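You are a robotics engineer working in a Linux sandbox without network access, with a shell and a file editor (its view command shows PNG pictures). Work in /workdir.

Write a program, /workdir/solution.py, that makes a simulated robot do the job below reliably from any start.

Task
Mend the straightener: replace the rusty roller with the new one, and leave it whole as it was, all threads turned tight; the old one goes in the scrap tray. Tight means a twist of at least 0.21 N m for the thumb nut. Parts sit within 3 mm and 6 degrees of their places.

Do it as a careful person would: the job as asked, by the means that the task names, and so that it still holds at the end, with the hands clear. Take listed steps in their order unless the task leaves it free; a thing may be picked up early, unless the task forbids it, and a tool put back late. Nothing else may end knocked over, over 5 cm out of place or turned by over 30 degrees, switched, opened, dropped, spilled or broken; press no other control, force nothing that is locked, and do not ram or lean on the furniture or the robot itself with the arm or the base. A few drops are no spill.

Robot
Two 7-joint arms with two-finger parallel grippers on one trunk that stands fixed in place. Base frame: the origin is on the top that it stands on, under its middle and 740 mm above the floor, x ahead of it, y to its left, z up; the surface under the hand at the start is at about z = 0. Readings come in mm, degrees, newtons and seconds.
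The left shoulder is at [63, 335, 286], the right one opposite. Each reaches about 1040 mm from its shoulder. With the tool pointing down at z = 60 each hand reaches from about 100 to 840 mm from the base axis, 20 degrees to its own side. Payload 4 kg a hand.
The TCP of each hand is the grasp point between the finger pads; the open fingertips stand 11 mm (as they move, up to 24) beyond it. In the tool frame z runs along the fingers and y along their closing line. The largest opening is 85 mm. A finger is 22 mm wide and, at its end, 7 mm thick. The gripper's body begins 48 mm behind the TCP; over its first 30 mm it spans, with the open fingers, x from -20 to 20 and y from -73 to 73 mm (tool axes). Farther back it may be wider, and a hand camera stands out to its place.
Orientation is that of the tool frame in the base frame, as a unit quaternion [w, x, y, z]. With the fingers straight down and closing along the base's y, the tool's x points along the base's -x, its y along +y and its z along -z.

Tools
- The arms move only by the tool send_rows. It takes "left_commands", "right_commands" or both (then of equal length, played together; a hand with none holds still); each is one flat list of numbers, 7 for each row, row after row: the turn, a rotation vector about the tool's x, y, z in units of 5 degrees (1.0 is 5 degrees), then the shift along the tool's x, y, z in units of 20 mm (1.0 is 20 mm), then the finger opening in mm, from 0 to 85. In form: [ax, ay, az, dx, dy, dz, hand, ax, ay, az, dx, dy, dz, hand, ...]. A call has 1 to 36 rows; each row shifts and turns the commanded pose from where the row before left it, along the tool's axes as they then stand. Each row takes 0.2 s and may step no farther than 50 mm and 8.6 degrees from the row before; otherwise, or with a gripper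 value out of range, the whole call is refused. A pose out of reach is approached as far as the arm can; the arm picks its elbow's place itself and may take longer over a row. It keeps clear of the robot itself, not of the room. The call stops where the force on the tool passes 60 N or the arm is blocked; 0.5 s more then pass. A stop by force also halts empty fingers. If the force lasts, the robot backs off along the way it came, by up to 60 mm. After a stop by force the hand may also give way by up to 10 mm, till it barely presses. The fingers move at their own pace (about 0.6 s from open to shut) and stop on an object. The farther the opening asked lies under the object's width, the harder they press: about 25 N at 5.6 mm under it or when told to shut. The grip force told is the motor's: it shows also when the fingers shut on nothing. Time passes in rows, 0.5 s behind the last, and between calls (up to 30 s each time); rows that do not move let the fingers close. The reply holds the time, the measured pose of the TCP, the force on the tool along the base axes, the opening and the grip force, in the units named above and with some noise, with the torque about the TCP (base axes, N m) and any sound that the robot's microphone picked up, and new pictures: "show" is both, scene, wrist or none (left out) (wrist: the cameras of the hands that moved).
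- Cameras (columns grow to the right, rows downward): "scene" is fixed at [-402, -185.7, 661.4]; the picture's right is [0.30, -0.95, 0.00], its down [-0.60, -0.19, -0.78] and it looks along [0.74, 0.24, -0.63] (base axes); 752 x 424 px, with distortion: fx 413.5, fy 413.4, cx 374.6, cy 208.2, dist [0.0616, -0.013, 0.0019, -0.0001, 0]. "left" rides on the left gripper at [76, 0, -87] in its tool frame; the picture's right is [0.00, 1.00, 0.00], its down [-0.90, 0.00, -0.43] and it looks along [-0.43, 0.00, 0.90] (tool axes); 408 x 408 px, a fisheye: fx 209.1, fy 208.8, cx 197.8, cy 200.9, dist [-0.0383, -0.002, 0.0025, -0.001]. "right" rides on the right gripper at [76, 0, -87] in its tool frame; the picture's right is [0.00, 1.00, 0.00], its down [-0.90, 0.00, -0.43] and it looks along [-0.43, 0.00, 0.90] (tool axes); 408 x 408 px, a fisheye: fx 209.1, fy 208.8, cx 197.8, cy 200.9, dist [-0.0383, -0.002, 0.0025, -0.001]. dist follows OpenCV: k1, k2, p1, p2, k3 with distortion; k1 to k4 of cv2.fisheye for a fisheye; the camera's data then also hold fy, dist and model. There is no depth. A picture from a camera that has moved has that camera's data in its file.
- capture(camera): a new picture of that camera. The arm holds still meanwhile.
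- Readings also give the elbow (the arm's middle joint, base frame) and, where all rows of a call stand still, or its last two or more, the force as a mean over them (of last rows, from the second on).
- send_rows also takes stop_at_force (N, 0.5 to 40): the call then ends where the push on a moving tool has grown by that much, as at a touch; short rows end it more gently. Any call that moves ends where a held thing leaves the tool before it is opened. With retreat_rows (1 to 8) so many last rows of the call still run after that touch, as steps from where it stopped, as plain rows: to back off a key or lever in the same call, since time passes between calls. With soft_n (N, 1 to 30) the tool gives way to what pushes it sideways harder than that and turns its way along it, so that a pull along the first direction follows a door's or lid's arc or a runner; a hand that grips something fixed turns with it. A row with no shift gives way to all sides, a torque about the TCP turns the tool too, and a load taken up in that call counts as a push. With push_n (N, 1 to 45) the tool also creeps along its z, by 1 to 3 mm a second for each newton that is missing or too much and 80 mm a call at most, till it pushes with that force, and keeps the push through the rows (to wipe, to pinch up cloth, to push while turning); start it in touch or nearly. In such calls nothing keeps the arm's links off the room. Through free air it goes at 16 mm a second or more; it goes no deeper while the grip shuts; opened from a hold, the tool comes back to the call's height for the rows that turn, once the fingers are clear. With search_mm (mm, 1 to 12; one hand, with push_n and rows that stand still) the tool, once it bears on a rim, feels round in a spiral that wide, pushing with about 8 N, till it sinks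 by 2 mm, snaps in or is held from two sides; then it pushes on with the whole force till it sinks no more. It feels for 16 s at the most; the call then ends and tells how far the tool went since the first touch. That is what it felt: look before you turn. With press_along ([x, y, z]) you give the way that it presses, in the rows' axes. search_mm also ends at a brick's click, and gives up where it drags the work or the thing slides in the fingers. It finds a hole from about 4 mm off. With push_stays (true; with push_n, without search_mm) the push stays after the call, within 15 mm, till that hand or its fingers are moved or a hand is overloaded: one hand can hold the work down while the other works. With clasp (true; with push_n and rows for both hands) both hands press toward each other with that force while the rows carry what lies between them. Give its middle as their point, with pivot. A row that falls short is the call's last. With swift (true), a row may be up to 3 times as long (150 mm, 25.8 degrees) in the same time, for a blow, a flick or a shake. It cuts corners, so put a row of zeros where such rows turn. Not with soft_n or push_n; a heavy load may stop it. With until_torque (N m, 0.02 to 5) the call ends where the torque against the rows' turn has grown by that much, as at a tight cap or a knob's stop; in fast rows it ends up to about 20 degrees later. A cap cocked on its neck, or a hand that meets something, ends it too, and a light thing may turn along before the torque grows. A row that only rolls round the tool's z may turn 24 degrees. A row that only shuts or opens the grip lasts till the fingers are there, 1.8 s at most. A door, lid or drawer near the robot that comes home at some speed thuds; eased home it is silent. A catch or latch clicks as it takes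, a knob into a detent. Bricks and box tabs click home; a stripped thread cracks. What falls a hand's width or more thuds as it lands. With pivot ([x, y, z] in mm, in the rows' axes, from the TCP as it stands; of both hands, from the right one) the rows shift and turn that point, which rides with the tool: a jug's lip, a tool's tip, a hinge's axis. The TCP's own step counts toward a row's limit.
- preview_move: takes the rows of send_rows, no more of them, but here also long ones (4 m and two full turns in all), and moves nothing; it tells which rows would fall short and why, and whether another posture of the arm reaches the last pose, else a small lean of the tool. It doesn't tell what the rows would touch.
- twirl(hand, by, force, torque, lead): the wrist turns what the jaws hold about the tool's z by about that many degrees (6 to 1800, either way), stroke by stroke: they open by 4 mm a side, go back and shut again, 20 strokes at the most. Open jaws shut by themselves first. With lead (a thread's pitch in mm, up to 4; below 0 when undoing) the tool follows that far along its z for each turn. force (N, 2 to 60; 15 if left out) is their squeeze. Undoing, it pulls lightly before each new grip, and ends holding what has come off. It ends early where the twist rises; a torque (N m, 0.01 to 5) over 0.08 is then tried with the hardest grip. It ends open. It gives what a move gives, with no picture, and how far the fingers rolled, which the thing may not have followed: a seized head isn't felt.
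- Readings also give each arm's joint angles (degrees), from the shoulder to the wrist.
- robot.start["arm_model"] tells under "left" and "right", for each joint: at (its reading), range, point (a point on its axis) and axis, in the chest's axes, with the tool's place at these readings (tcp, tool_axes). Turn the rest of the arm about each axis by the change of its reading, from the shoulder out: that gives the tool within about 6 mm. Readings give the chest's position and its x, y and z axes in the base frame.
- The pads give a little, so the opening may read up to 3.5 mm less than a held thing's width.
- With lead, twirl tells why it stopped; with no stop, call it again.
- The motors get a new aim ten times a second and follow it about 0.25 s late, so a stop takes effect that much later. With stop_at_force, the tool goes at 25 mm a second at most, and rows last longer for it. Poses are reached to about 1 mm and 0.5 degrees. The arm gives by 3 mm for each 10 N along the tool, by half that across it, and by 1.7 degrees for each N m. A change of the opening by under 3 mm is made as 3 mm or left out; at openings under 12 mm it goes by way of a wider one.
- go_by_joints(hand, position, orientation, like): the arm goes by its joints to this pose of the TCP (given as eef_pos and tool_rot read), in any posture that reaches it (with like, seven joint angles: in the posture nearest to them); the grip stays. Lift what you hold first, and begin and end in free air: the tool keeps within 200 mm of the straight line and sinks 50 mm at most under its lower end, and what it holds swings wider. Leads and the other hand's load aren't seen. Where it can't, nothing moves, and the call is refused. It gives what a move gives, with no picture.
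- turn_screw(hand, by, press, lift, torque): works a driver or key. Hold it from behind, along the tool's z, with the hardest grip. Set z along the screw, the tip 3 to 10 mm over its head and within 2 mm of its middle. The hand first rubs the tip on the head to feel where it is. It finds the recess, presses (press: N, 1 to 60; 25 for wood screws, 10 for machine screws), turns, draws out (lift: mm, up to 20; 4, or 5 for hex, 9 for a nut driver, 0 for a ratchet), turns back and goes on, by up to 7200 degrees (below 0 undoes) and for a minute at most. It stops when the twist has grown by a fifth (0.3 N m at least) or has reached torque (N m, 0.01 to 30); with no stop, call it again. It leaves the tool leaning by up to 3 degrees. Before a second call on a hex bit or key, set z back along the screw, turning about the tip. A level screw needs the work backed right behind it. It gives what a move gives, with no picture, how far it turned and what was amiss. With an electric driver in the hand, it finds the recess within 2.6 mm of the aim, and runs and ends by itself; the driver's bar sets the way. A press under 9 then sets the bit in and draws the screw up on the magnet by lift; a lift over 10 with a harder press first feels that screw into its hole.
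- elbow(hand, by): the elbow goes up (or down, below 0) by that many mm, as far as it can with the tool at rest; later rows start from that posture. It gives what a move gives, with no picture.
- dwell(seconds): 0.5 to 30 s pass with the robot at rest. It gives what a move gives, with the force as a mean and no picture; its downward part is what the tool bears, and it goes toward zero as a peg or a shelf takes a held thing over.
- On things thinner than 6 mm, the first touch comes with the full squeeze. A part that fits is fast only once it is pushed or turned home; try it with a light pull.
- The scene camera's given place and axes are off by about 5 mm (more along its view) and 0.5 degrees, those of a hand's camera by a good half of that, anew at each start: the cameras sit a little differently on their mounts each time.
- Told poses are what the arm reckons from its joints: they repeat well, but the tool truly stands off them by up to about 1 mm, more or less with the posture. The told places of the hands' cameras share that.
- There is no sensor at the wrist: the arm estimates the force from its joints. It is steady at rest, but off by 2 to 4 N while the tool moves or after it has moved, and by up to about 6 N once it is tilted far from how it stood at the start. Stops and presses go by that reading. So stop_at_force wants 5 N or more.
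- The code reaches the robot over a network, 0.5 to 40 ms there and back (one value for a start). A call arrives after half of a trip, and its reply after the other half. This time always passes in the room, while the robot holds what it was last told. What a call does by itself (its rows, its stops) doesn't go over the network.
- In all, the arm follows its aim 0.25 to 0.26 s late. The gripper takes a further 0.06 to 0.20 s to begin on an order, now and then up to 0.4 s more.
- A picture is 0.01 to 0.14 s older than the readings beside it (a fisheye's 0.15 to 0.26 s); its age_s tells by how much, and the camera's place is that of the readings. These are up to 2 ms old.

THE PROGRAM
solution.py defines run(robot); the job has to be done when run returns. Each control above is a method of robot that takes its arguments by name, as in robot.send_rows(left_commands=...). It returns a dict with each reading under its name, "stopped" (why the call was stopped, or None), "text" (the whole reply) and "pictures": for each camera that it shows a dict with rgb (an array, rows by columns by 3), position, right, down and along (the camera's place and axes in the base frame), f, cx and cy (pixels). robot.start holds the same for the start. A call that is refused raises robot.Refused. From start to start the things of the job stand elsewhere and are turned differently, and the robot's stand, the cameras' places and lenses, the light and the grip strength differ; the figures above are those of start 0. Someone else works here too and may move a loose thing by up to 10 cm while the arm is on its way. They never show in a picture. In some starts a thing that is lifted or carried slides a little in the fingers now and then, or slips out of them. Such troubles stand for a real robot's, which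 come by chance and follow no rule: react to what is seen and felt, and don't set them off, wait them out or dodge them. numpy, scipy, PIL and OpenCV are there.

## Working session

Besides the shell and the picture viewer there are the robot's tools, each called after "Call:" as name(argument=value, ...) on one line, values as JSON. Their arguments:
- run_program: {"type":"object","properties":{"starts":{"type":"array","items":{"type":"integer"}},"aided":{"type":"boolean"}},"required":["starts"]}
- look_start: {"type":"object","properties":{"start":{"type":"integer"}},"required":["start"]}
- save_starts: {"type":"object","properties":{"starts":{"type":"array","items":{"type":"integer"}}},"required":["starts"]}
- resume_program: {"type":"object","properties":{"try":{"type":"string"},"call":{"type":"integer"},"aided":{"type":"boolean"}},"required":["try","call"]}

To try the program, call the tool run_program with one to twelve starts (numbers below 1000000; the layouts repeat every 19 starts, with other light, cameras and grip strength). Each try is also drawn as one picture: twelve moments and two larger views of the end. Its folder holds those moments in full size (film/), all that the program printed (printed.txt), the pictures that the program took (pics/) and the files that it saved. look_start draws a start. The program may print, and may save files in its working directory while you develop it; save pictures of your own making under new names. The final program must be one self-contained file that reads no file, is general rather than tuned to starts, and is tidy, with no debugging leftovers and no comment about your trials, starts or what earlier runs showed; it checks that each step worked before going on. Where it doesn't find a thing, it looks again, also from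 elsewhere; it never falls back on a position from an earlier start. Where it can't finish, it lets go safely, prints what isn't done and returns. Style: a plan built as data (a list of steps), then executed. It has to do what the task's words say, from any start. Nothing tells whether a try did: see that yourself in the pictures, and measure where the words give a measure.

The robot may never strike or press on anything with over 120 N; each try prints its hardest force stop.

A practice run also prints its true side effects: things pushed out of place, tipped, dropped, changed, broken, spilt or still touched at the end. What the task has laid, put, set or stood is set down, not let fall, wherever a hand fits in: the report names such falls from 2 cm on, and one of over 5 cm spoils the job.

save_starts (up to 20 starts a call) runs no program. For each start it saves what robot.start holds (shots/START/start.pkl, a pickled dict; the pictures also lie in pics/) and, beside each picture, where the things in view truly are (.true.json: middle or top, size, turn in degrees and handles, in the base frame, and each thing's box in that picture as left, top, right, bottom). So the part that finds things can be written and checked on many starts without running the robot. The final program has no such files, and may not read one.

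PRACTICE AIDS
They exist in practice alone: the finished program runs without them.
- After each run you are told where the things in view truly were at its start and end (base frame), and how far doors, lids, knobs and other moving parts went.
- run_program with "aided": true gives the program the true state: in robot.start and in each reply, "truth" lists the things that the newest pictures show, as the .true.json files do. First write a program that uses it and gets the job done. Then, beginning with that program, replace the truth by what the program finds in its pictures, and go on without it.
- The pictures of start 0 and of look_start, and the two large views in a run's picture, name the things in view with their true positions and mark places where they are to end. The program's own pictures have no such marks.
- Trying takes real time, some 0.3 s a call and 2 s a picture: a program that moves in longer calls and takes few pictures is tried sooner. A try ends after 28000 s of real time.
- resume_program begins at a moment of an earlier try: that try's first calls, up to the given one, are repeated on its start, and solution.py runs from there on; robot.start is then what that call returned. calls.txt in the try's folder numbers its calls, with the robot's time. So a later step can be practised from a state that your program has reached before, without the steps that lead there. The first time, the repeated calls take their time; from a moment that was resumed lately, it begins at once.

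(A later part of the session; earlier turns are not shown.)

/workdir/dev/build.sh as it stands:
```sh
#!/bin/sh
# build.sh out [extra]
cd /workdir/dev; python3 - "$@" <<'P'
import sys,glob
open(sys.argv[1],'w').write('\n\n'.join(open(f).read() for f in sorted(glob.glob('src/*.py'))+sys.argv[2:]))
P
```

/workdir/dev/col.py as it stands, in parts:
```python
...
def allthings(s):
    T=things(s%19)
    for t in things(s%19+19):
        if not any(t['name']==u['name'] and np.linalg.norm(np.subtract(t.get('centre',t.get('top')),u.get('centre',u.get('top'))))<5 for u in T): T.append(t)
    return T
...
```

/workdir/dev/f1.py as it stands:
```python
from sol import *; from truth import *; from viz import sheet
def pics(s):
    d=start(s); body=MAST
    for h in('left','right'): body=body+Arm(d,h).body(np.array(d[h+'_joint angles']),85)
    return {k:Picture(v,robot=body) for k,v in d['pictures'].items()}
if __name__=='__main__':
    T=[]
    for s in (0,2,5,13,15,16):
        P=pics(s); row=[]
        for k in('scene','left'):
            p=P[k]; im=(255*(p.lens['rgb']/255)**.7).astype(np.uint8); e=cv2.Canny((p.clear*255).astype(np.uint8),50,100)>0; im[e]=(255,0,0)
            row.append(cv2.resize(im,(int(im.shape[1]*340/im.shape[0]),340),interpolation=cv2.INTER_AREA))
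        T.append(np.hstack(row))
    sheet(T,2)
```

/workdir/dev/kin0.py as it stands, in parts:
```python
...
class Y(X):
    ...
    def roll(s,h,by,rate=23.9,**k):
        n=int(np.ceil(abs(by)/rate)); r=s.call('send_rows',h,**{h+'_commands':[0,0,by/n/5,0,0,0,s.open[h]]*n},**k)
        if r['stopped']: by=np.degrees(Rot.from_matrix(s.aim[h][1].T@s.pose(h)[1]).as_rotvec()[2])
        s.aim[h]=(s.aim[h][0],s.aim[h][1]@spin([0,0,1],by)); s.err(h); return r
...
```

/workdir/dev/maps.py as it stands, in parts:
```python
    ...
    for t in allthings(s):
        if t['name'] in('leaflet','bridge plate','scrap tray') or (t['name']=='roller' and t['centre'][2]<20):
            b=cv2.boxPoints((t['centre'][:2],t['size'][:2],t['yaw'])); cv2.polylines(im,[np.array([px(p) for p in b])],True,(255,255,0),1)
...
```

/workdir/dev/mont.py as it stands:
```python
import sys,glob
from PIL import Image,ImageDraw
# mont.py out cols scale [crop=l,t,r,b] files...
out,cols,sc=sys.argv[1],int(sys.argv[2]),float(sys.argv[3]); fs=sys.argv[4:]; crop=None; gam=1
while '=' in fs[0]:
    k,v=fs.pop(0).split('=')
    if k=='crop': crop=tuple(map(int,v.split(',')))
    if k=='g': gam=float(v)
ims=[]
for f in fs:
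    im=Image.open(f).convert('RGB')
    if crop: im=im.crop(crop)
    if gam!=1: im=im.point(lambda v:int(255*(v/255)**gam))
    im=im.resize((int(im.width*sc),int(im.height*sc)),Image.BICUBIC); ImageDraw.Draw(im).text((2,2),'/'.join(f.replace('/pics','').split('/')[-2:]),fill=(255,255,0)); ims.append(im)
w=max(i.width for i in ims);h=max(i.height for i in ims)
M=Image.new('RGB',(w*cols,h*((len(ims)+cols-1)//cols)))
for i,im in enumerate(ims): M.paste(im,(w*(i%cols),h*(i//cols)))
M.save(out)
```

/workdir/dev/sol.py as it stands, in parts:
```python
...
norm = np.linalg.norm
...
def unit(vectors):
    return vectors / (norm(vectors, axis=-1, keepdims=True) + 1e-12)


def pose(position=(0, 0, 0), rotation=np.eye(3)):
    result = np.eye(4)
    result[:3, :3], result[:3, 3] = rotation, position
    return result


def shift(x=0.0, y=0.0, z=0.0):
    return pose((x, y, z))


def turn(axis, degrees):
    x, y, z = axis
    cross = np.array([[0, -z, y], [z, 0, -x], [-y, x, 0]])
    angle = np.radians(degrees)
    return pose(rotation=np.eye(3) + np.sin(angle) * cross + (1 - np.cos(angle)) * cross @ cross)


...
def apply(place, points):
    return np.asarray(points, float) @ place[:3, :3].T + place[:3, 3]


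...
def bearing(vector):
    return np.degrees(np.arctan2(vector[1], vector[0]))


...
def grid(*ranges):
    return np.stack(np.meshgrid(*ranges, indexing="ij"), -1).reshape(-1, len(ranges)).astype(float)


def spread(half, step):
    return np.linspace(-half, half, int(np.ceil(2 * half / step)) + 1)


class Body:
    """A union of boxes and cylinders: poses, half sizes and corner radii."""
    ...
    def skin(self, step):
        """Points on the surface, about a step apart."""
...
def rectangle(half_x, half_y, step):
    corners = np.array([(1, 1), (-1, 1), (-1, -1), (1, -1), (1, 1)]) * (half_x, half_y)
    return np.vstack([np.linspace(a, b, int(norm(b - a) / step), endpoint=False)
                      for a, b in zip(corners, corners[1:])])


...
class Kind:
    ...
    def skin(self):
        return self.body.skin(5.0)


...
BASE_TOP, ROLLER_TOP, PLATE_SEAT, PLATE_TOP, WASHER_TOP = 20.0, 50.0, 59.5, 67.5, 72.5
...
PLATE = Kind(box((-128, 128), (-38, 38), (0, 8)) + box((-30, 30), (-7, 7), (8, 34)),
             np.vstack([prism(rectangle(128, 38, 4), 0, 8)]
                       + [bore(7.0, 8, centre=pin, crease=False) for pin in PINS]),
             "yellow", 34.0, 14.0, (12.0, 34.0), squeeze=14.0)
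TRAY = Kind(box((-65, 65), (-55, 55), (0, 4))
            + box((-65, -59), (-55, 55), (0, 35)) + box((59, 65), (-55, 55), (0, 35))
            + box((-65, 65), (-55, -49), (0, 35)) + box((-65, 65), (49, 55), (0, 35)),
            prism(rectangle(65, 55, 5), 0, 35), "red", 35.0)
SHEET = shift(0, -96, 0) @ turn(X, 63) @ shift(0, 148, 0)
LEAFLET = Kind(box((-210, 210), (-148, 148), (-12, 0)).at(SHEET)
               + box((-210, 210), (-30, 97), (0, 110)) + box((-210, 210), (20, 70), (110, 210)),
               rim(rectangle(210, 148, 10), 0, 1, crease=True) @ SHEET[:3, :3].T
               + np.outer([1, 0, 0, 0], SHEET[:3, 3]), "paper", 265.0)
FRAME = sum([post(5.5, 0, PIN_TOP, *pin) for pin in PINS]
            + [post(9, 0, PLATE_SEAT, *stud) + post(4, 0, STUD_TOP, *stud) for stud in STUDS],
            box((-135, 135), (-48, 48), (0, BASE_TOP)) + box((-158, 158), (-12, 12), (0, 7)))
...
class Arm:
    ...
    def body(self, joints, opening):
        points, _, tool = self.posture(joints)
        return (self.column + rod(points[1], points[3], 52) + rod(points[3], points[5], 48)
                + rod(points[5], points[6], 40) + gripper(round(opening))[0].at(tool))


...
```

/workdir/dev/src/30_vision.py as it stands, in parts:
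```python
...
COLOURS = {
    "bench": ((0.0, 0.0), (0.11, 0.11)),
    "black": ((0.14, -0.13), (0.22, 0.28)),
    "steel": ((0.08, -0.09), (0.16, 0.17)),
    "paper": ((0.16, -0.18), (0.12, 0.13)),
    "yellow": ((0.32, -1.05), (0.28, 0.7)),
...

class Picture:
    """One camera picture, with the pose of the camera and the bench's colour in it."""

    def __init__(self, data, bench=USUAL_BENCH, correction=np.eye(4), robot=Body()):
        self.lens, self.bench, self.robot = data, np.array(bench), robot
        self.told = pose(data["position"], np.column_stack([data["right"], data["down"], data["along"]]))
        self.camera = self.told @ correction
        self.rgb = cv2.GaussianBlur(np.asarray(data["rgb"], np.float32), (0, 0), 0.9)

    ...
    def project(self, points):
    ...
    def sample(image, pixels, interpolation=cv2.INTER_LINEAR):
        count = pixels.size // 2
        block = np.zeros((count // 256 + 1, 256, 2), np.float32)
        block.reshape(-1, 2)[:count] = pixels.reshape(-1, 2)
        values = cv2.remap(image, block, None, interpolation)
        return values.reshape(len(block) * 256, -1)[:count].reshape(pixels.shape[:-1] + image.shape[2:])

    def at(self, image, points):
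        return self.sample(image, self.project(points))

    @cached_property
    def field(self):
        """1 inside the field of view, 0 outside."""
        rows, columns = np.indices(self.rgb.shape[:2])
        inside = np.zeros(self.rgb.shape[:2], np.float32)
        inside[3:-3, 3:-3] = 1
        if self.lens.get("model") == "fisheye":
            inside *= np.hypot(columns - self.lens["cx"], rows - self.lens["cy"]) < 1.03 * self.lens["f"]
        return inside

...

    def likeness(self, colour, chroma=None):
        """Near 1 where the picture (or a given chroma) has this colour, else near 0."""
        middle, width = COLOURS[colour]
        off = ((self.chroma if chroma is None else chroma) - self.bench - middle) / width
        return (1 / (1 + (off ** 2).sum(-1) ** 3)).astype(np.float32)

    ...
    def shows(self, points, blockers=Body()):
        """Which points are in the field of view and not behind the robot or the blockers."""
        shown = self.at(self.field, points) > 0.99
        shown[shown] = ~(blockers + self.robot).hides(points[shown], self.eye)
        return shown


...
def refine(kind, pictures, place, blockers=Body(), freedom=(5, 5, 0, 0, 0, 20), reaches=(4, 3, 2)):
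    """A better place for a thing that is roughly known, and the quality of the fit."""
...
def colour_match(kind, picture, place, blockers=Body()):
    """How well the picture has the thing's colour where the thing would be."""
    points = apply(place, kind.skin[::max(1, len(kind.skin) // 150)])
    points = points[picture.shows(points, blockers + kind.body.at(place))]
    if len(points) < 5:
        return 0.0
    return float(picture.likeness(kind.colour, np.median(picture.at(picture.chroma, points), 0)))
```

View /workdir/dev/v.png

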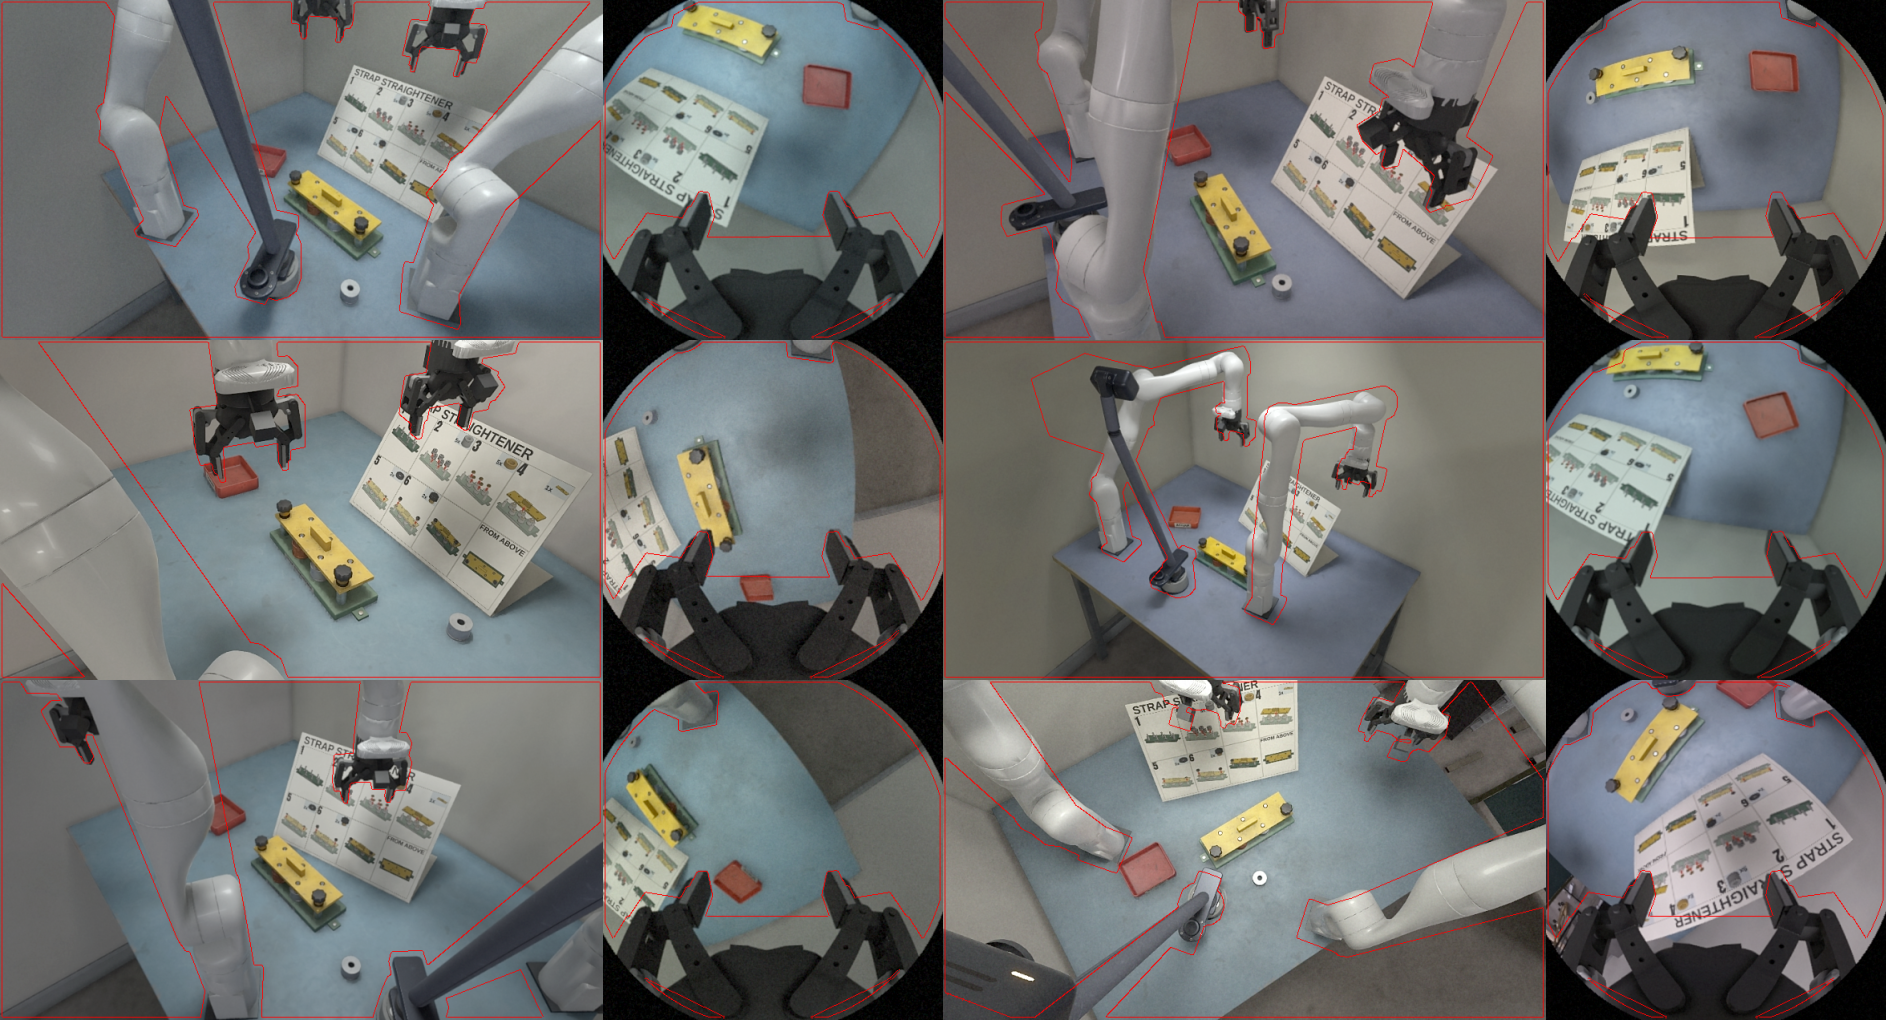

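```bash
cd /workdir/dev; cat > src/40_finding.py <<'E'
# ---------------------------------------------------------------- finding things

CELL = 8.0
MAP_AXES = np.arange(-400, 1300, CELL), np.arange(-1000, 1000, CELL)
MAP_SHAPE = tuple(map(len, MAP_AXES))
MAP = grid(*MAP_AXES, [0])


def from_above(pictures, colour, height):
    """A map of one level: 1 where the pictures have this colour, -1 where another, 0 where unseen."""
    total, count = np.zeros(len(MAP), np.float32), np.zeros(len(MAP), np.float32)
    for picture in pictures:
        pixels = picture.project(MAP + height * Z)
        seen = picture.sample(picture.clear, pixels)
        total += seen * (2 * picture.sample(picture.likeness(colour), pixels) - 1)
        count += seen
    return (total / np.maximum(count, 1)).reshape(MAP_SHAPE)


def peaks(scores, count, spacing):
    """The numbers of the best cells of a map, no two closer than the spacing."""
    scores = scores.ravel().copy()
    for _ in range(count):
        best = scores.argmax()
        scores[norm(MAP - MAP[best], axis=1) < spacing] = -np.inf
        yield best


def match_patch(pictures, colour, inside, outside, level, turns=180):
    """Likely places for a patch of colour that covers the points inside and not those outside."""
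    points = np.vstack([inside, outside])
    weights = np.repeat([1 / len(inside), -0.5 / len(outside)], [len(inside), len(outside)])
    maps = {height: from_above(pictures, colour, level + height) for height in set(points[:, 2])}
    yaws = np.arange(0, turns, 6)
    scores = np.zeros((len(yaws), *MAP_SHAPE), np.float32)
    for score, yaw in zip(scores, yaws):
        offsets = np.round(apply(turn(Z, yaw), points)[:, :2] / CELL).astype(int)
        for offset, height, weight in zip(offsets, points[:, 2], weights):
            score += weight * np.roll(maps[height], -offset, (0, 1))
    best_yaws = yaws[scores.argmax(0)].ravel()
    return [pose(MAP[cell] + level * Z) @ turn(Z, best_yaws[cell]) for cell in peaks(scores.max(0), 3, 40)]


def flat_patch(half_x, half_y, height):
    around = rectangle(half_x + 20, half_y + 20, 25)
    return (grid(spread(half_x - 6, 25), spread(half_y - 6, 25), [height]),
            np.column_stack([around, np.full(len(around), height)]))


PATCHES = {
    PLATE: flat_patch(128, 38, 6),
    TRAY: flat_patch(65, 55, 20),
    LEAFLET: (apply(SHEET, grid(spread(200, 40), [-136, -50, 50, 136], [0])),
              apply(SHEET, np.vstack([grid(spread(200, 50), [-165, 165], [0]),
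                                      grid([-238, -222, 222, 238], [-136, -50, 50, 136], [0])]))),
}


def find_large(kind, pictures, level, blockers=Body()):
    """Where the plate, the tray or the leaflet most likely is, and how sure that is (0 to 1)."""
    guesses = match_patch(pictures, kind.colour, *PATCHES[kind], level, 360 if kind is LEAFLET else 180)
    found = []
    for guess in guesses:
        place, _ = refine(kind, pictures, guess, blockers, (15, 15, 0, 0, 0, 8), (12, 8, 5, 3))
        own = [refine(kind, [picture], place, blockers, (4, 4, 4, 0, 0, 1), (6, 3, 2)) for picture in pictures]
        found.append((place, max(quality * colour_match(kind, picture, fitted, blockers)
                                 for picture, (fitted, quality) in zip(pictures, own))))
    return max(found, key=lambda result: result[1])
E
python3 - <<'E'
s=open('src/30_vision.py').read()
a=s.index('    def likeness('); b=s.index('    @cached_property\n    def gradients')
s=s[:a]+'''    def likeness(self, colour):
        """Near 1 where the picture has this colour, else near 0."""
        return likeness(colour, self.chroma - self.bench)

'''+s[b:]
s=s.replace('''class Picture:''','''def likeness(colour, chroma):
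    middle, width = COLOURS[colour]
    square = (((chroma - middle) / width) ** 2).sum(-1)
    return np.float32(1 / (1 + square * square * square))


class Picture:''')
s=s.replace("float(picture.likeness(kind.colour, np.median(picture.at(picture.chroma, points), 0)))","float(likeness(kind.colour, np.median(picture.at(picture.chroma, points), 0) - picture.bench))")
s=s.replace('''    def likeness(self, colour):''','''    def take_bench_colour(self, points, blockers):
        """Learn the bench's colour from those of the points on it that are in view."""
        points = points[self.shows(points, blockers)]
        if len(points) > 20:
            self.bench = np.median(self.at(self.chroma, points), 0)

    def likeness(self, colour):''')
open('src/30_vision.py','w').write(s)
E
./build.sh sol.py; cat > f2.py <<'E'
from f1 import *; from col import allthings; import time,sys
np.set_printoptions(suppress=True,linewidth=200,precision=2)
for s in range(int(sys.argv[1]),int(sys.argv[2])):
    P=list(pics(s).values()); T={t['name']:t for t in allthings(s)}; t0=time.time(); out=[]
    def rep(n,pl,q,mod=180):
        t=T.get(n)
        if t is None: out.append(f'{n[:5]} ? {pl[:2,3].round()} {q:.2f}'); return
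        e=pl[:2,3]-t['centre'][:2]; out.append(f"{n[:5]} {norm(e):5.1f} {(bearing(pl[:3,0])-t['yaw']+mod/2)%mod-mod/2:5.1f} q{q:.2f}")
    pl,q=find_large(PLATE,P,PLATE_SEAT-4); rep('bridge plate',pl,q)
    F=pl@shift(z=-PLATE_SEAT); bl=FRAME.at(F)+PLATE.body.at(pl)
    for p in P: p.take_bench_colour(apply(F,grid(spread(300,25),spread(150,25),[0])),bl)
    pl,q=find_large(LEAFLET,P,-4,bl); rep('leaflet',pl,q,360); bl=bl+LEAFLET.body.at(pl)
    pl,q=find_large(TRAY,P,-4,bl); rep('scrap tray',pl,q)
    print(s,' | '.join(out),*[p.bench for p in P],round(time.time()-t0,1),flush=True)
E
export OMP_NUM_THREADS=1 OPENBLAS_NUM_THREADS=1; python3 f2.py 0 19 > a.txt & python3 f2.py 19 38 > b.txt; wait; cat a.txt b.txt
```

```text
0 bridg   4.3  -0.5 q0.69 | leafl 1073.0 -147.8 q0.28 | scrap   2.9   0.7 q0.93 [-0.21  0.12] [-0.15  0.06] [-0.29  0.1 ] 2.3
1 bridg  34.8  -0.3 q0.75 | leafl 567.6 -93.0 q0.07 | scrap ? [748. 120.] 0.87 [-0.01  0.16] [-0.08  0.21] [-0.18  0.07] 2.6
2 bridg  32.8  -0.1 q0.83 | leafl   6.5  -0.0 q0.68 | scrap   5.4  -0.8 q0.79 [-0.03  0.14] [-0.1   0.16] [-0.07  0.11] 2.1
3 bridg   8.9  -0.5 q0.72 | leafl   2.9  -0.0 q0.91 | scrap ? [210. 113.] 0.87 [-0.19  0.15] [-0.13  0.15] [-0.12  0.1 ] 2.3
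4 bridg  48.4  -0.2 q0.74 | leafl 713.7  62.8 q0.16 | scrap  11.8   0.3 q0.81 [-0.09  0.11] [0.   0.06] [-0.1   0.09] 2.2
5 bridg  31.2   0.2 q0.67 | leafl   2.1  -0.5 q0.72 | scrap ? [857. 189.] 0.58 [-0.17  0.04] [-0.18  0.1 ] [-0.15  0.05] 2.7
6 bridg  40.6  -1.1 q0.66 | leafl 902.0  91.0 q0.32 | scrap   2.8   1.2 q0.54 [-0.06  0.22] [-0.07  0.1 ] [-0.14  0.03] 2.7
7 bridg  11.2  -0.7 q0.89 | leafl  19.5  -0.4 q0.66 | scrap ? [ 725. -154.] 0.78 [-0.05  0.17] [-0.05  0.28] [-0.09  0.16] 2.5
8 bridg  34.6  -0.4 q0.73 | leafl  23.0  -1.4 q0.56 | scrap ? [ 779. -101.] 0.92 [-0.09  0.06] [-0.14  0.04] [-0.1   0.06] 2.5
9 bridg   2.2  -0.6 q0.71 | leafl   3.6   0.7 q0.99 | scrap   6.5  -0.3 q0.67 [-0.05  0.26] [-0.06  0.17] [-0.07  0.22] 2.5
10 bridg  34.9   0.0 q0.68 | leafl   7.1  -2.0 q0.69 | scrap   9.8   0.8 q0.94 [-0.16  0.07] [-0.14  0.03] [-0.1   0.17] 2.5
11 bridg  30.8  -0.3 q0.76 | leafl   3.6  -1.8 q0.74 | scrap  10.2  -0.9 q0.90 [-0.19  0.13] [-0.16  0.08] [-0.16  0.05] 2.2
12 bridg  33.7  -0.4 q0.75 | leafl   6.1  -0.4 q0.77 | scrap   2.2   0.9 q0.76 [-0.08  0.16] [-0.1   0.11] [-0.08  0.08] 2.3
13 bridg  40.5   0.6 q0.77 | leafl   4.1   0.3 q0.77 | scrap   7.8   0.4 q0.67 [-0.09  0.15] [-0.08  0.11] [-0.19  0.13] 2.9
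14 bridg   1.8   0.0 q0.68 | leafl   5.0  -0.0 q0.72 | scrap   3.3   0.7 q0.63 [-0.21  0.09] [-0.08  0.05] [-0.15  0.19] 2.4
15 bridg  33.4  -0.3 q0.74 | leafl   3.5   0.0 q0.74 | scrap   3.5  -0.2 q0.95 [-0.19  0.08] [-0.12  0.08] [-0.25  0.03] 2.7
16 bridg  34.4  -0.4 q0.80 | leafl  12.5  -3.9 q0.66 | scrap ? [ 41. 182.] 0.72 [-0.12  0.02] [-0.15  0.11] [-0.09  0.17] 2.4
17 bridg  29.0   0.4 q0.72 | leafl  46.8 174.7 q0.38 | scrap   8.0   2.2 q0.74 [-0.1   0.08] [-0.2   0.08] [-0.24  0.09] 2.7
18 bridg  33.5  -0.6 q0.73 | leafl   1.7  -0.0 q0.93 | scrap   3.1  -0.0 q0.69 [-0.2   0.14] [-0.24  0.12] [-0.08  0.17] 2.5
19 bridg  41.1  -0.6 q0.77 | leafl   5.1   0.3 q0.65 | scrap   2.6  -0.2 q0.77 [-0.19  0.01] [-0.15  0.07] [-0.09  0.14] 2.4
20 bridg   4.4  -0.7 q0.72 | leafl   7.6  -1.0 q0.69 | scrap ? [757. 117.] 0.50 [-0.03  0.08] [-0.19  0.06] [-0.14  0.04] 2.5
21 bridg  35.3   0.0 q0.84 | leafl   5.4   0.1 q0.76 | scrap   4.6  -0.2 q0.54 [-0.2   0.13] [-0.12  0.09] [-0.1   0.07] 2.1
22 bridg  32.1  -0.7 q0.81 | leafl   4.2  -0.2 q0.69 | scrap ? [217.  99.] 0.72 [-0.14  0.08] [-0.1   0.08] [-0.1  -0.04] 2.2
23 bridg  39.6  -2.1 q0.65 | leafl 732.9  79.9 q0.42 | scrap  11.3  -1.0 q0.79 [-0.17  0.12] [-0.01  0.25] [-0.11  0.13] 2.3
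24 bridg  44.0   0.3 q0.76 | leafl   3.1  -0.4 q0.75 | scrap ? [862. 188.] 0.77 [-0.11  0.18] [-0.14  0.1 ] [-0.06  0.21] 2.5
25 bridg  12.4  -1.1 q0.67 | leafl 741.6  59.5 q0.12 | scrap   4.2   0.6 q0.87 [-0.18  0.05] [-0.13  0.08] [-0.1   0.15] 2.3
26 bridg   1.4  -0.4 q0.88 | leafl   2.0  -1.0 q0.49 | scrap ? [ 718. -145.] 0.72 [-0.14  0.1 ] [-0.04  0.1 ] [-0.13  0.14] 2.7
27 bridg   3.6   0.3 q0.71 | leafl   6.1  -0.8 q0.58 | scrap ? [738. -86.] 0.69 [-0.11  0.15] [-0.16  0.1 ] [-0.04  0.09] 2.5
28 bridg  41.4  -0.4 q0.90 | leafl   4.0  -0.9 q0.76 | scrap   3.7  -0.4 q0.68 [-0.09  0.19] [-0.02  0.2 ] [-0.03  0.16] 2.4
29 bridg  40.5   0.6 q0.74 | leafl   3.4  -0.0 q0.72 | scrap   0.8   0.6 q0.84 [-0.15 -0.02] [-0.14  0.04] [-0.1   0.07] 2.8
30 bridg  38.0   0.3 q0.70 | leafl 715.0  71.1 q0.53 | scrap   5.2   0.8 q0.80 [-0.14  0.06] [-0.05  0.07] [-0.13  0.04] 2.3
31 bridg  31.1   0.0 q0.72 | leafl  54.0 170.2 q0.26 | scrap   7.0   0.1 q0.82 [-0.23  0.1 ] [-0.2   0.12] [-0.09  0.04] 2.7
32 bridg  37.6  -0.1 q0.77 | leafl  12.1  -0.8 q0.84 | scrap   1.7  -0.6 q0.78 [-0.11  0.13] [-0.08  0.09] [-0.14  0.07] 2.8
33 bridg   2.9   0.3 q0.76 | leafl 558.2 -40.9 q0.72 | scrap   0.6  -0.1 q0.80 [-0.11  0.09] [-0.04  0.1 ] [-0.15  0.04] 2.7
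34 bridg  37.6  -1.2 q0.79 | leafl  10.1  -0.2 q0.67 | scrap   3.0   1.3 q0.64 [-0.14  0.16] [-0.09  0.2 ] [-0.1   0.04] 2.6
35 bridg  38.5   3.0 q0.76 | leafl 1066.3 -39.3 q0.10 | scrap ? [ 862. -745.] 0.32 [-0.17  0.06] [-0.25  0.06] [-0.19  0.02] 2.7
36 bridg  37.0   0.0 q0.70 | leafl 774.2 106.9 q0.36 | scrap  14.1   5.1 q0.68 [-0.04  0.06] [-0.18  0.08] [-0.07  0.11] 2.7
37 bridg  23.6  -0.6 q0.69 | leafl   4.9   1.0 q0.52 | scrap   7.5  -0.1 q0.78 [-0.17  0.02] [-0.1  -0.02] [-0.1   0.07] 2.4
```

```bash
cd /workdir/dev; python3 - <<'E'
s=open('src/40_finding.py').read()
a=s.index('def match_patch')
s=s[:a]+'''def match_pattern(pictures, pattern, level):
    """The place at which a pattern of (colour, weight, points) best fits the pictures."""
    yaws = np.arange(0, 360, 5)
    scores = np.zeros((len(yaws), *MAP_SHAPE), np.float32)
    for colour, weight, points in pattern:
        for height in set(points[:, 2]):
            layer = from_above(pictures, colour, level + height) * weight / len(points)
            for score, yaw in zip(scores, yaws):
                for offset in apply(turn(Z, yaw), points[points[:, 2] == height]):
                    score += np.roll(layer, -np.round(offset[:2] / CELL).astype(int), (0, 1))
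    best_yaw, cell = divmod(scores.argmax(), len(MAP))
    return pose(MAP[cell] + level * Z) @ turn(Z, yaws[best_yaw])


def flat_pattern(colour, half_x, half_y, height):
    around = rectangle(half_x + 16, half_y + 16, 25)
    return [(colour, 1.0, grid(spread(half_x - 6, 25), spread(half_y - 6, 25), [height])),
            (colour, -0.5, np.column_stack([around, np.full(len(around), height)]))]


PATTERNS = {
    PLATE: flat_pattern("yellow", 128, 38, 6),
    TRAY: flat_pattern("red", 65, 55, 20),
    LEAFLET: [("paper", 1.0, apply(SHEET, grid(spread(200, 40), [-136, -50, 50, 136], [0]))),
              ("paper", -0.3, apply(SHEET, grid([-238, -222, 222, 238], [-136, -50, 50], [0]))),
              ("bench", 0.6, grid(spread(200, 50), [-110, -125], [0]))],
}


def find_large(kind, pictures, level, blockers=Body()):
    """Where the plate, the tray or the leaflet most likely is, and how sure that is (0 to 1)."""
    guess = match_pattern(pictures, PATTERNS[kind], level)
    place, _ = refine(kind, pictures, guess, blockers, (5, 5, 0, 0, 0, 3), (6, 5, 3))
    own = [refine(kind, [picture], place, blockers, (4, 4, 4, 0, 0, 1), (6, 3, 2)) for picture in pictures]
    return place, max(quality * colour_match(kind, picture, fitted, blockers)
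                      for picture, (fitted, quality) in zip(pictures, own))
'''
open('src/40_finding.py','w').write(s)
E
./build.sh sol.py
export OMP_NUM_THREADS=1 OPENBLAS_NUM_THREADS=1; python3 f2.py 0 19 > a.txt & python3 f2.py 19 38 > b.txt; wait; cat a.txt b.txt | cut -c1-82 | paste - -; tail -1 a.txt
python3 - <<'E'
from f1 import *; from col import allthings
R=[]
for s in range(38):
    P=pics(s); T={t['name']:t for t in allthings(s)}; t=T['leaflet']; L=shift(*t['centre'][:2],-4)@turn(Z,t['yaw']); t=T['bridge plate']; F=shift(*t['centre'][:2],-4)@turn(Z,t['yaw'])
    for k,p in P.items():
        a=apply(L@SHEET,grid(spread(200,20),spread(140,20),[0])); b=apply(F,grid(spread(300,25),spread(150,25),[0]))
        a=a[p.at(p.clear,a)>.5]; b=b[p.at(p.clear,b)>.5]
        if len(a)>100 and len(b)>60: R.append([k=='scene',np.median(p.at(p.rgb,a)[:,1])/np.median(p.at(p.rgb,b)[:,1]),*(np.median(p.at(p.chroma,a),0)-np.median(p.at(p.chroma,b),0))])
R=np.array(R)
for k in(0,1): print(np.percentile(R[R[:,0]==k,1:],[0,5,50,95,100],axis=0).T.round(2))
E
```

```text
0 bridg   4.3  -0.5 q0.69 | leafl   2.3   0.0 q0.00 | scrap   2.8   0.7 q0.94 [-0.	1 bridg   1.5  -0.7 q0.86 | leafl   5.9  -0.4 q0.00 | scrap ? [742. 122.] 0.45 [-0
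2 bridg   1.8  -0.2 q0.68 | leafl   6.0  -0.0 q0.68 | scrap   5.4  -0.6 q0.79 [-0.	3 bridg   8.8  -0.5 q0.92 | leafl   3.0  -0.0 q0.91 | scrap ? [219. 106.] 0.81 [-0
4 bridg  10.7  -0.2 q0.87 | leafl  14.8  -0.1 q0.65 | scrap   9.8  -0.1 q0.54 [-0.	5 bridg   6.1  -0.1 q0.82 | leafl   2.2  -0.5 q0.72 | scrap ? [843. 188.] 0.31 [-0
6 bridg   1.0   0.0 q0.66 | leafl   0.9   0.0 q0.00 | scrap   4.2   1.4 q0.74 [-0.	7 bridg  11.0  -0.7 q0.89 | leafl  10.5  -1.5 q0.67 | scrap ? [ 726. -156.] 0.81 [
8 bridg   3.2  -0.0 q0.87 | leafl  12.5  -1.3 q0.52 | scrap ? [ 780. -101.] 0.92 [	9 bridg   4.4  -0.6 q0.71 | leafl   1.5   0.6 q0.99 | scrap   6.5  -0.3 q0.67 [-0.
10 bridg   4.0   0.4 q0.75 | leafl   4.9  -1.3 q0.71 | scrap   9.2   0.8 q0.93 [-0	11 bridg   2.8  -0.2 q0.65 | leafl   4.2  -1.5 q0.77 | scrap   4.1  -1.5 q0.86 [-0
12 bridg   3.4  -0.3 q0.90 | leafl   5.4  -0.6 q0.77 | scrap   2.1   0.8 q0.76 [-0	13 bridg   9.1   1.0 q0.94 | leafl   7.3  -1.0 q0.75 | scrap   7.0  -0.0 q0.75 [-0
14 bridg   1.9   0.1 q0.68 | leafl   5.5  -0.0 q0.72 | scrap   3.1   0.6 q0.63 [-0	15 bridg   0.8  -0.3 q0.67 | leafl   3.6   0.0 q0.75 | scrap   3.4  -0.3 q0.95 [-0
16 bridg   1.3  -0.4 q0.73 | leafl   4.8  -0.4 q0.75 | scrap ? [ 41. 182.] 0.70 [-	17 bridg   4.5  -0.9 q0.83 | leafl  16.0  -0.5 q0.00 | scrap   7.6   1.6 q0.83 [-0
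18 bridg   4.4  -0.4 q0.62 | leafl   1.7  -0.0 q0.93 | scrap   3.1  -0.3 q0.51 [-0	19 bridg   4.5  -0.6 q0.75 | leafl   4.7   0.4 q0.78 | scrap   2.5  -0.1 q0.77 [-0
20 bridg   4.5  -0.7 q0.72 | leafl   6.8  -0.8 q0.69 | scrap ? [862. 119.] 0.21 [-	21 bridg   3.1  -0.1 q0.66 | leafl   2.1   0.4 q0.72 | scrap   4.5  -0.3 q0.74 [-0
22 bridg   4.3  -0.5 q0.91 | leafl   4.2  -0.2 q0.71 | scrap ? [217.  99.] 0.72 [-	23 bridg   1.5  -1.8 q0.64 | leafl   3.4  -1.1 q0.70 | scrap   3.9  -0.3 q0.69 [-0
24 bridg   4.0   0.2 q0.63 | leafl   3.1  -0.4 q0.75 | scrap ? [856. 187.] 0.71 [-	25 bridg  18.2  -1.1 q0.83 | leafl   3.1   1.7 q0.00 | scrap   4.2   0.6 q0.87 [-0
26 bridg   1.4  -0.4 q0.88 | leafl   1.2  -0.5 q0.50 | scrap ? [ 718. -145.] 0.72 	27 bridg   3.6   0.3 q0.71 | leafl   6.0  -0.8 q0.60 | scrap ? [737. -86.] 0.68 [-
28 bridg   2.0  -0.3 q0.75 | leafl   3.6  -0.8 q0.75 | scrap   3.7  -0.4 q0.68 [-0	29 bridg   4.3   0.5 q0.86 | leafl   3.1   0.1 q0.73 | scrap   5.4   0.2 q0.80 [-0
30 bridg   1.6   0.3 q0.78 | leafl   2.3  -0.3 q0.00 | scrap   5.1   1.0 q0.80 [-0	31 bridg   4.0  -0.1 q0.71 | leafl   5.4  -0.2 q0.00 | scrap   7.0  -0.2 q0.82 [-0
32 bridg   3.3   0.0 q0.70 | leafl   3.3  -0.4 q0.83 | scrap   1.7  -0.7 q0.78 [-0	33 bridg   2.9   0.3 q0.76 | leafl 630.3  87.0 q0.50 | scrap   0.6   0.1 q0.78 [-0
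34 bridg   2.7  -0.7 q0.73 | leafl 681.7  73.7 q0.60 | scrap   3.1   1.5 q0.65 [-0	35 bridg   2.0   2.2 q0.87 | leafl   1.3   0.9 q0.91 | scrap ? [ 938. -799.] 0.15 
36 bridg   6.0   0.2 q0.77 | leafl 747.9 106.9 q0.36 | scrap  14.1   4.9 q0.71 [-0	37 bridg   4.0  -0.7 q0.64 | leafl   4.9   1.0 q0.52 | scrap   7.5  -0.2 q0.76 [-0
18 bridg   4.4  -0.4 q0.62 | leafl   1.7  -0.0 q0.93 | scrap   3.1  -0.3 q0.51 [-0.2   0.14] [-0.24  0.12] [-0.08  0.18] 1.1
[[ 1.09  1.17  1.42  1.81  1.88]
 [ 0.08  0.09  0.13  0.2   0.24]
 [-0.26 -0.23 -0.15 -0.1  -0.09]]
[[ 1.11  1.18  1.52  1.76  1.91]
 [ 0.09  0.09  0.14  0.2   0.23]
 [-0.26 -0.23 -0.15 -0.09 -0.09]]
```

```bash
cd /workdir/dev; python3 - <<'E'
s=open('src/30_vision.py').read()
s=s.replace('''        """Near 1 where the picture has this colour, else near 0."""
''','''        """Near 1 where the picture has this colour, else near 0. "print" stands for sharp detail."""
        if colour == "print":
            return cv2.dilate(np.float32(norm(self.edge_directions, axis=-1) > 0.8), np.ones((9, 9)))
''')
s=s.replace("kind.skin[::max(1, len(kind.skin) // 150)]","np.random.default_rng(0).permutation(kind.skin)[:400]")
open('src/30_vision.py','w').write(s)
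s=open('src/40_finding.py').read()
s=s.replace('''              ("bench", 0.6''','''              ("print", 0.7, apply(SHEET, grid(spread(160, 40), [-100, -50, 50, 120], [0]))),
              ("bench", 0.6''')
s+='''

def bench_outline(pictures, level):
    """The convex polygon that the bench is seen to cover."""
    seen = np.uint8(from_above(pictures, "bench", level) > 0.1)
    seen = cv2.morphologyEx(seen, cv2.MORPH_OPEN, np.ones((5, 5)))
    _, labels = cv2.connectedComponents(cv2.dilate(seen, np.ones((13, 13))))
    main = labels == np.bincount(labels[seen > 0], minlength=1).argmax()
    return cv2.convexHull(np.float32(MAP[(main & (seen > 0)).ravel(), :2]))[:, 0].astype(float)


def depth_inside(polygon, points):
    """How far each point lies inside a convex polygon, seen from above."""
    inward = unit(np.roll(polygon, -1, 0) - polygon)[:, ::-1] * (-1, 1)
    return (points[:, :2] @ inward.T - (polygon * inward).sum(1)).min(1)
'''
open('src/40_finding.py','w').write(s)
s=open('f2.py').read()
s=s.replace("    print(s,","""    H=bench_outline(P,-4); m=from_above(P,'bench',-4); im=np.dstack([(m*100+128).astype(np.uint8)]*3); cv2.polylines(im,[((H-[-400,-1000])/8)[:,::-1].astype(np.int32)],True,(255,0,0)); cv2.putText(im,str(s),(2,12),0,.4,(0,255,0)); cv2.imwrite(f'/tmp/h{s:02d}.png',im[...,::-1]); out.append(str(depth_inside(H,F[None,:3,3]).round()))
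    print(s,""")
open('f2.py','w').write(s)
E
./build.sh sol.py
export OMP_NUM_THREADS=1 OPENBLAS_NUM_THREADS=1; python3 f2.py 0 19 > a.txt & python3 f2.py 19 38 > b.txt; wait; cat a.txt b.txt | cut -d'|' -f2,4 | paste - - - -; python3 mont.py v.png 8 0.9 /tmp/h??.png
```

```text
 leafl   2.3   0.0 q0.78 | [307.] [-0.21  0.12] [-0.15  0.06] [-0.29  0.1 ] 1.4	 leafl   5.9  -0.4 q0.93 | [387.] [-0.01  0.17] [-0.08  0.21] [-0.18  0.07] 1.5	 leafl  12.0  -2.5 q0.72 | [379.] [-0.03  0.14] [-0.1   0.16] [-0.07  0.11] 1.4	 leafl   3.0  -0.0 q0.94 | [325.] [-0.19  0.15] [-0.13  0.15] [-0.12  0.1 ] 1.5
 leafl   8.7   0.3 q0.82 | [276.] [-0.09  0.11] [0.   0.06] [-0.1   0.09] 1.4	 leafl   2.2  -0.5 q0.98 | [382.] [-0.17  0.04] [-0.18  0.11] [-0.15  0.06] 1.4	 leafl   0.9   0.0 q0.85 | [388.] [-0.06  0.22] [-0.07  0.09] [-0.14  0.03] 1.5	 leafl  10.5  -1.5 q0.82 | [372.] [-0.05  0.17] [-0.05  0.28] [-0.09  0.16] 1.4
 leafl   2.3  -0.6 q0.96 | [391.] [-0.09  0.06] [-0.13  0.04] [-0.1   0.06] 1.4	 leafl   1.5   0.6 q0.98 | [361.] [-0.05  0.26] [-0.06  0.17] [-0.07  0.22] 1.4	 leafl   4.9  -1.3 q0.88 | [343.] [-0.16  0.07] [-0.14  0.03] [-0.1   0.17] 1.4	 leafl   3.4  -1.8 q0.86 | [264.] [-0.19  0.13] [-0.16  0.09] [-0.16  0.06] 1.4
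 leafl   5.4  -0.6 q0.82 | [390.] [-0.08  0.16] [-0.09  0.11] [-0.08  0.08] 1.4	 leafl   7.3  -1.0 q0.83 | [391.] [-0.09  0.15] [-0.08  0.11] [-0.19  0.13] 1.5	 leafl   5.5  -0.0 q0.86 | [286.] [-0.21  0.09] [-0.08  0.05] [-0.15  0.19] 1.4	 leafl   3.6   0.0 q0.94 | [355.] [-0.19  0.08] [-0.12  0.08] [-0.25  0.03] 1.5
 leafl   4.8  -0.4 q0.99 | [384.] [-0.12  0.03] [-0.15  0.12] [-0.09  0.17] 1.4	 leafl  11.6  -0.4 q0.91 | [394.] [-0.09  0.08] [-0.19  0.07] [-0.24  0.09] 1.4	 leafl   1.7  -0.0 q0.93 | [387.] [-0.2   0.14] [-0.24  0.12] [-0.08  0.18] 1.3	 leafl   4.7   0.4 q0.85 | [322.] [-0.19  0.01] [-0.15  0.07] [-0.1   0.14] 1.5
 leafl   6.8  -0.8 q0.94 | [389.] [-0.03  0.08] [-0.19  0.06] [-0.14  0.04] 1.5	 leafl   2.1   0.2 q0.93 | [341.] [-0.2   0.13] [-0.12  0.09] [-0.1   0.07] 1.5	 leafl   4.2  -0.2 q0.87 | [391.] [-0.14  0.08] [-0.1   0.08] [-0.1  -0.04] 1.5	 leafl   3.5  -0.1 q0.75 | [334.] [-0.17  0.12] [-0.01  0.25] [-0.11  0.13] 1.4
 leafl   3.1  -0.4 q0.99 | [389.] [-0.11  0.18] [-0.14  0.1 ] [-0.06  0.21] 1.4	 leafl   3.1   1.7 q0.90 | [320.] [-0.18  0.05] [-0.13  0.08] [-0.1   0.15] 1.4	 leafl   1.2  -0.5 q0.98 | [400.] [-0.14  0.1 ] [-0.04  0.1 ] [-0.13  0.14] 1.5	 leafl   6.1  -0.8 q0.96 | [390.] [-0.11  0.15] [-0.16  0.1 ] [-0.04  0.09] 1.4
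 leafl   3.6  -0.8 q0.83 | [389.] [-0.09  0.18] [-0.02  0.2 ] [-0.03  0.17] 1.4	 leafl   3.1   0.1 q0.81 | [308.] [-0.15 -0.01] [-0.14  0.04] [-0.1   0.07] 1.4	 leafl   2.3  -0.3 q0.93 | [302.] [-0.15  0.06] [-0.05  0.07] [-0.13  0.04] 1.3	 leafl   5.4  -0.2 q0.75 | [298.] [-0.24  0.1 ] [-0.2   0.12] [-0.09  0.04] 1.5
 leafl   3.3  -0.4 q0.83 | [382.] [-0.11  0.13] [-0.07  0.09] [-0.14  0.07] 1.5	 leafl  51.0   0.0 q0.56 | [389.] [-0.11  0.09] [-0.04  0.1 ] [-0.15  0.04] 1.5	 leafl   4.2   0.1 q0.93 | [370.] [-0.14  0.16] [-0.09  0.19] [-0.1   0.04] 1.5	 leafl  11.3   1.2 q0.68 | [140.] [-0.17  0.06] [-0.26  0.06] [-0.19  0.02] 1.3
 leafl 799.8 -74.7 q0.29 | [401.] [-0.04  0.06] [-0.18  0.08] [-0.07  0.12] 1.3	 leafl   4.9   1.0 q0.84 | [388.] [-0.17  0.02] [-0.1  -0.01] [-0.1   0.07] 1.3		
```

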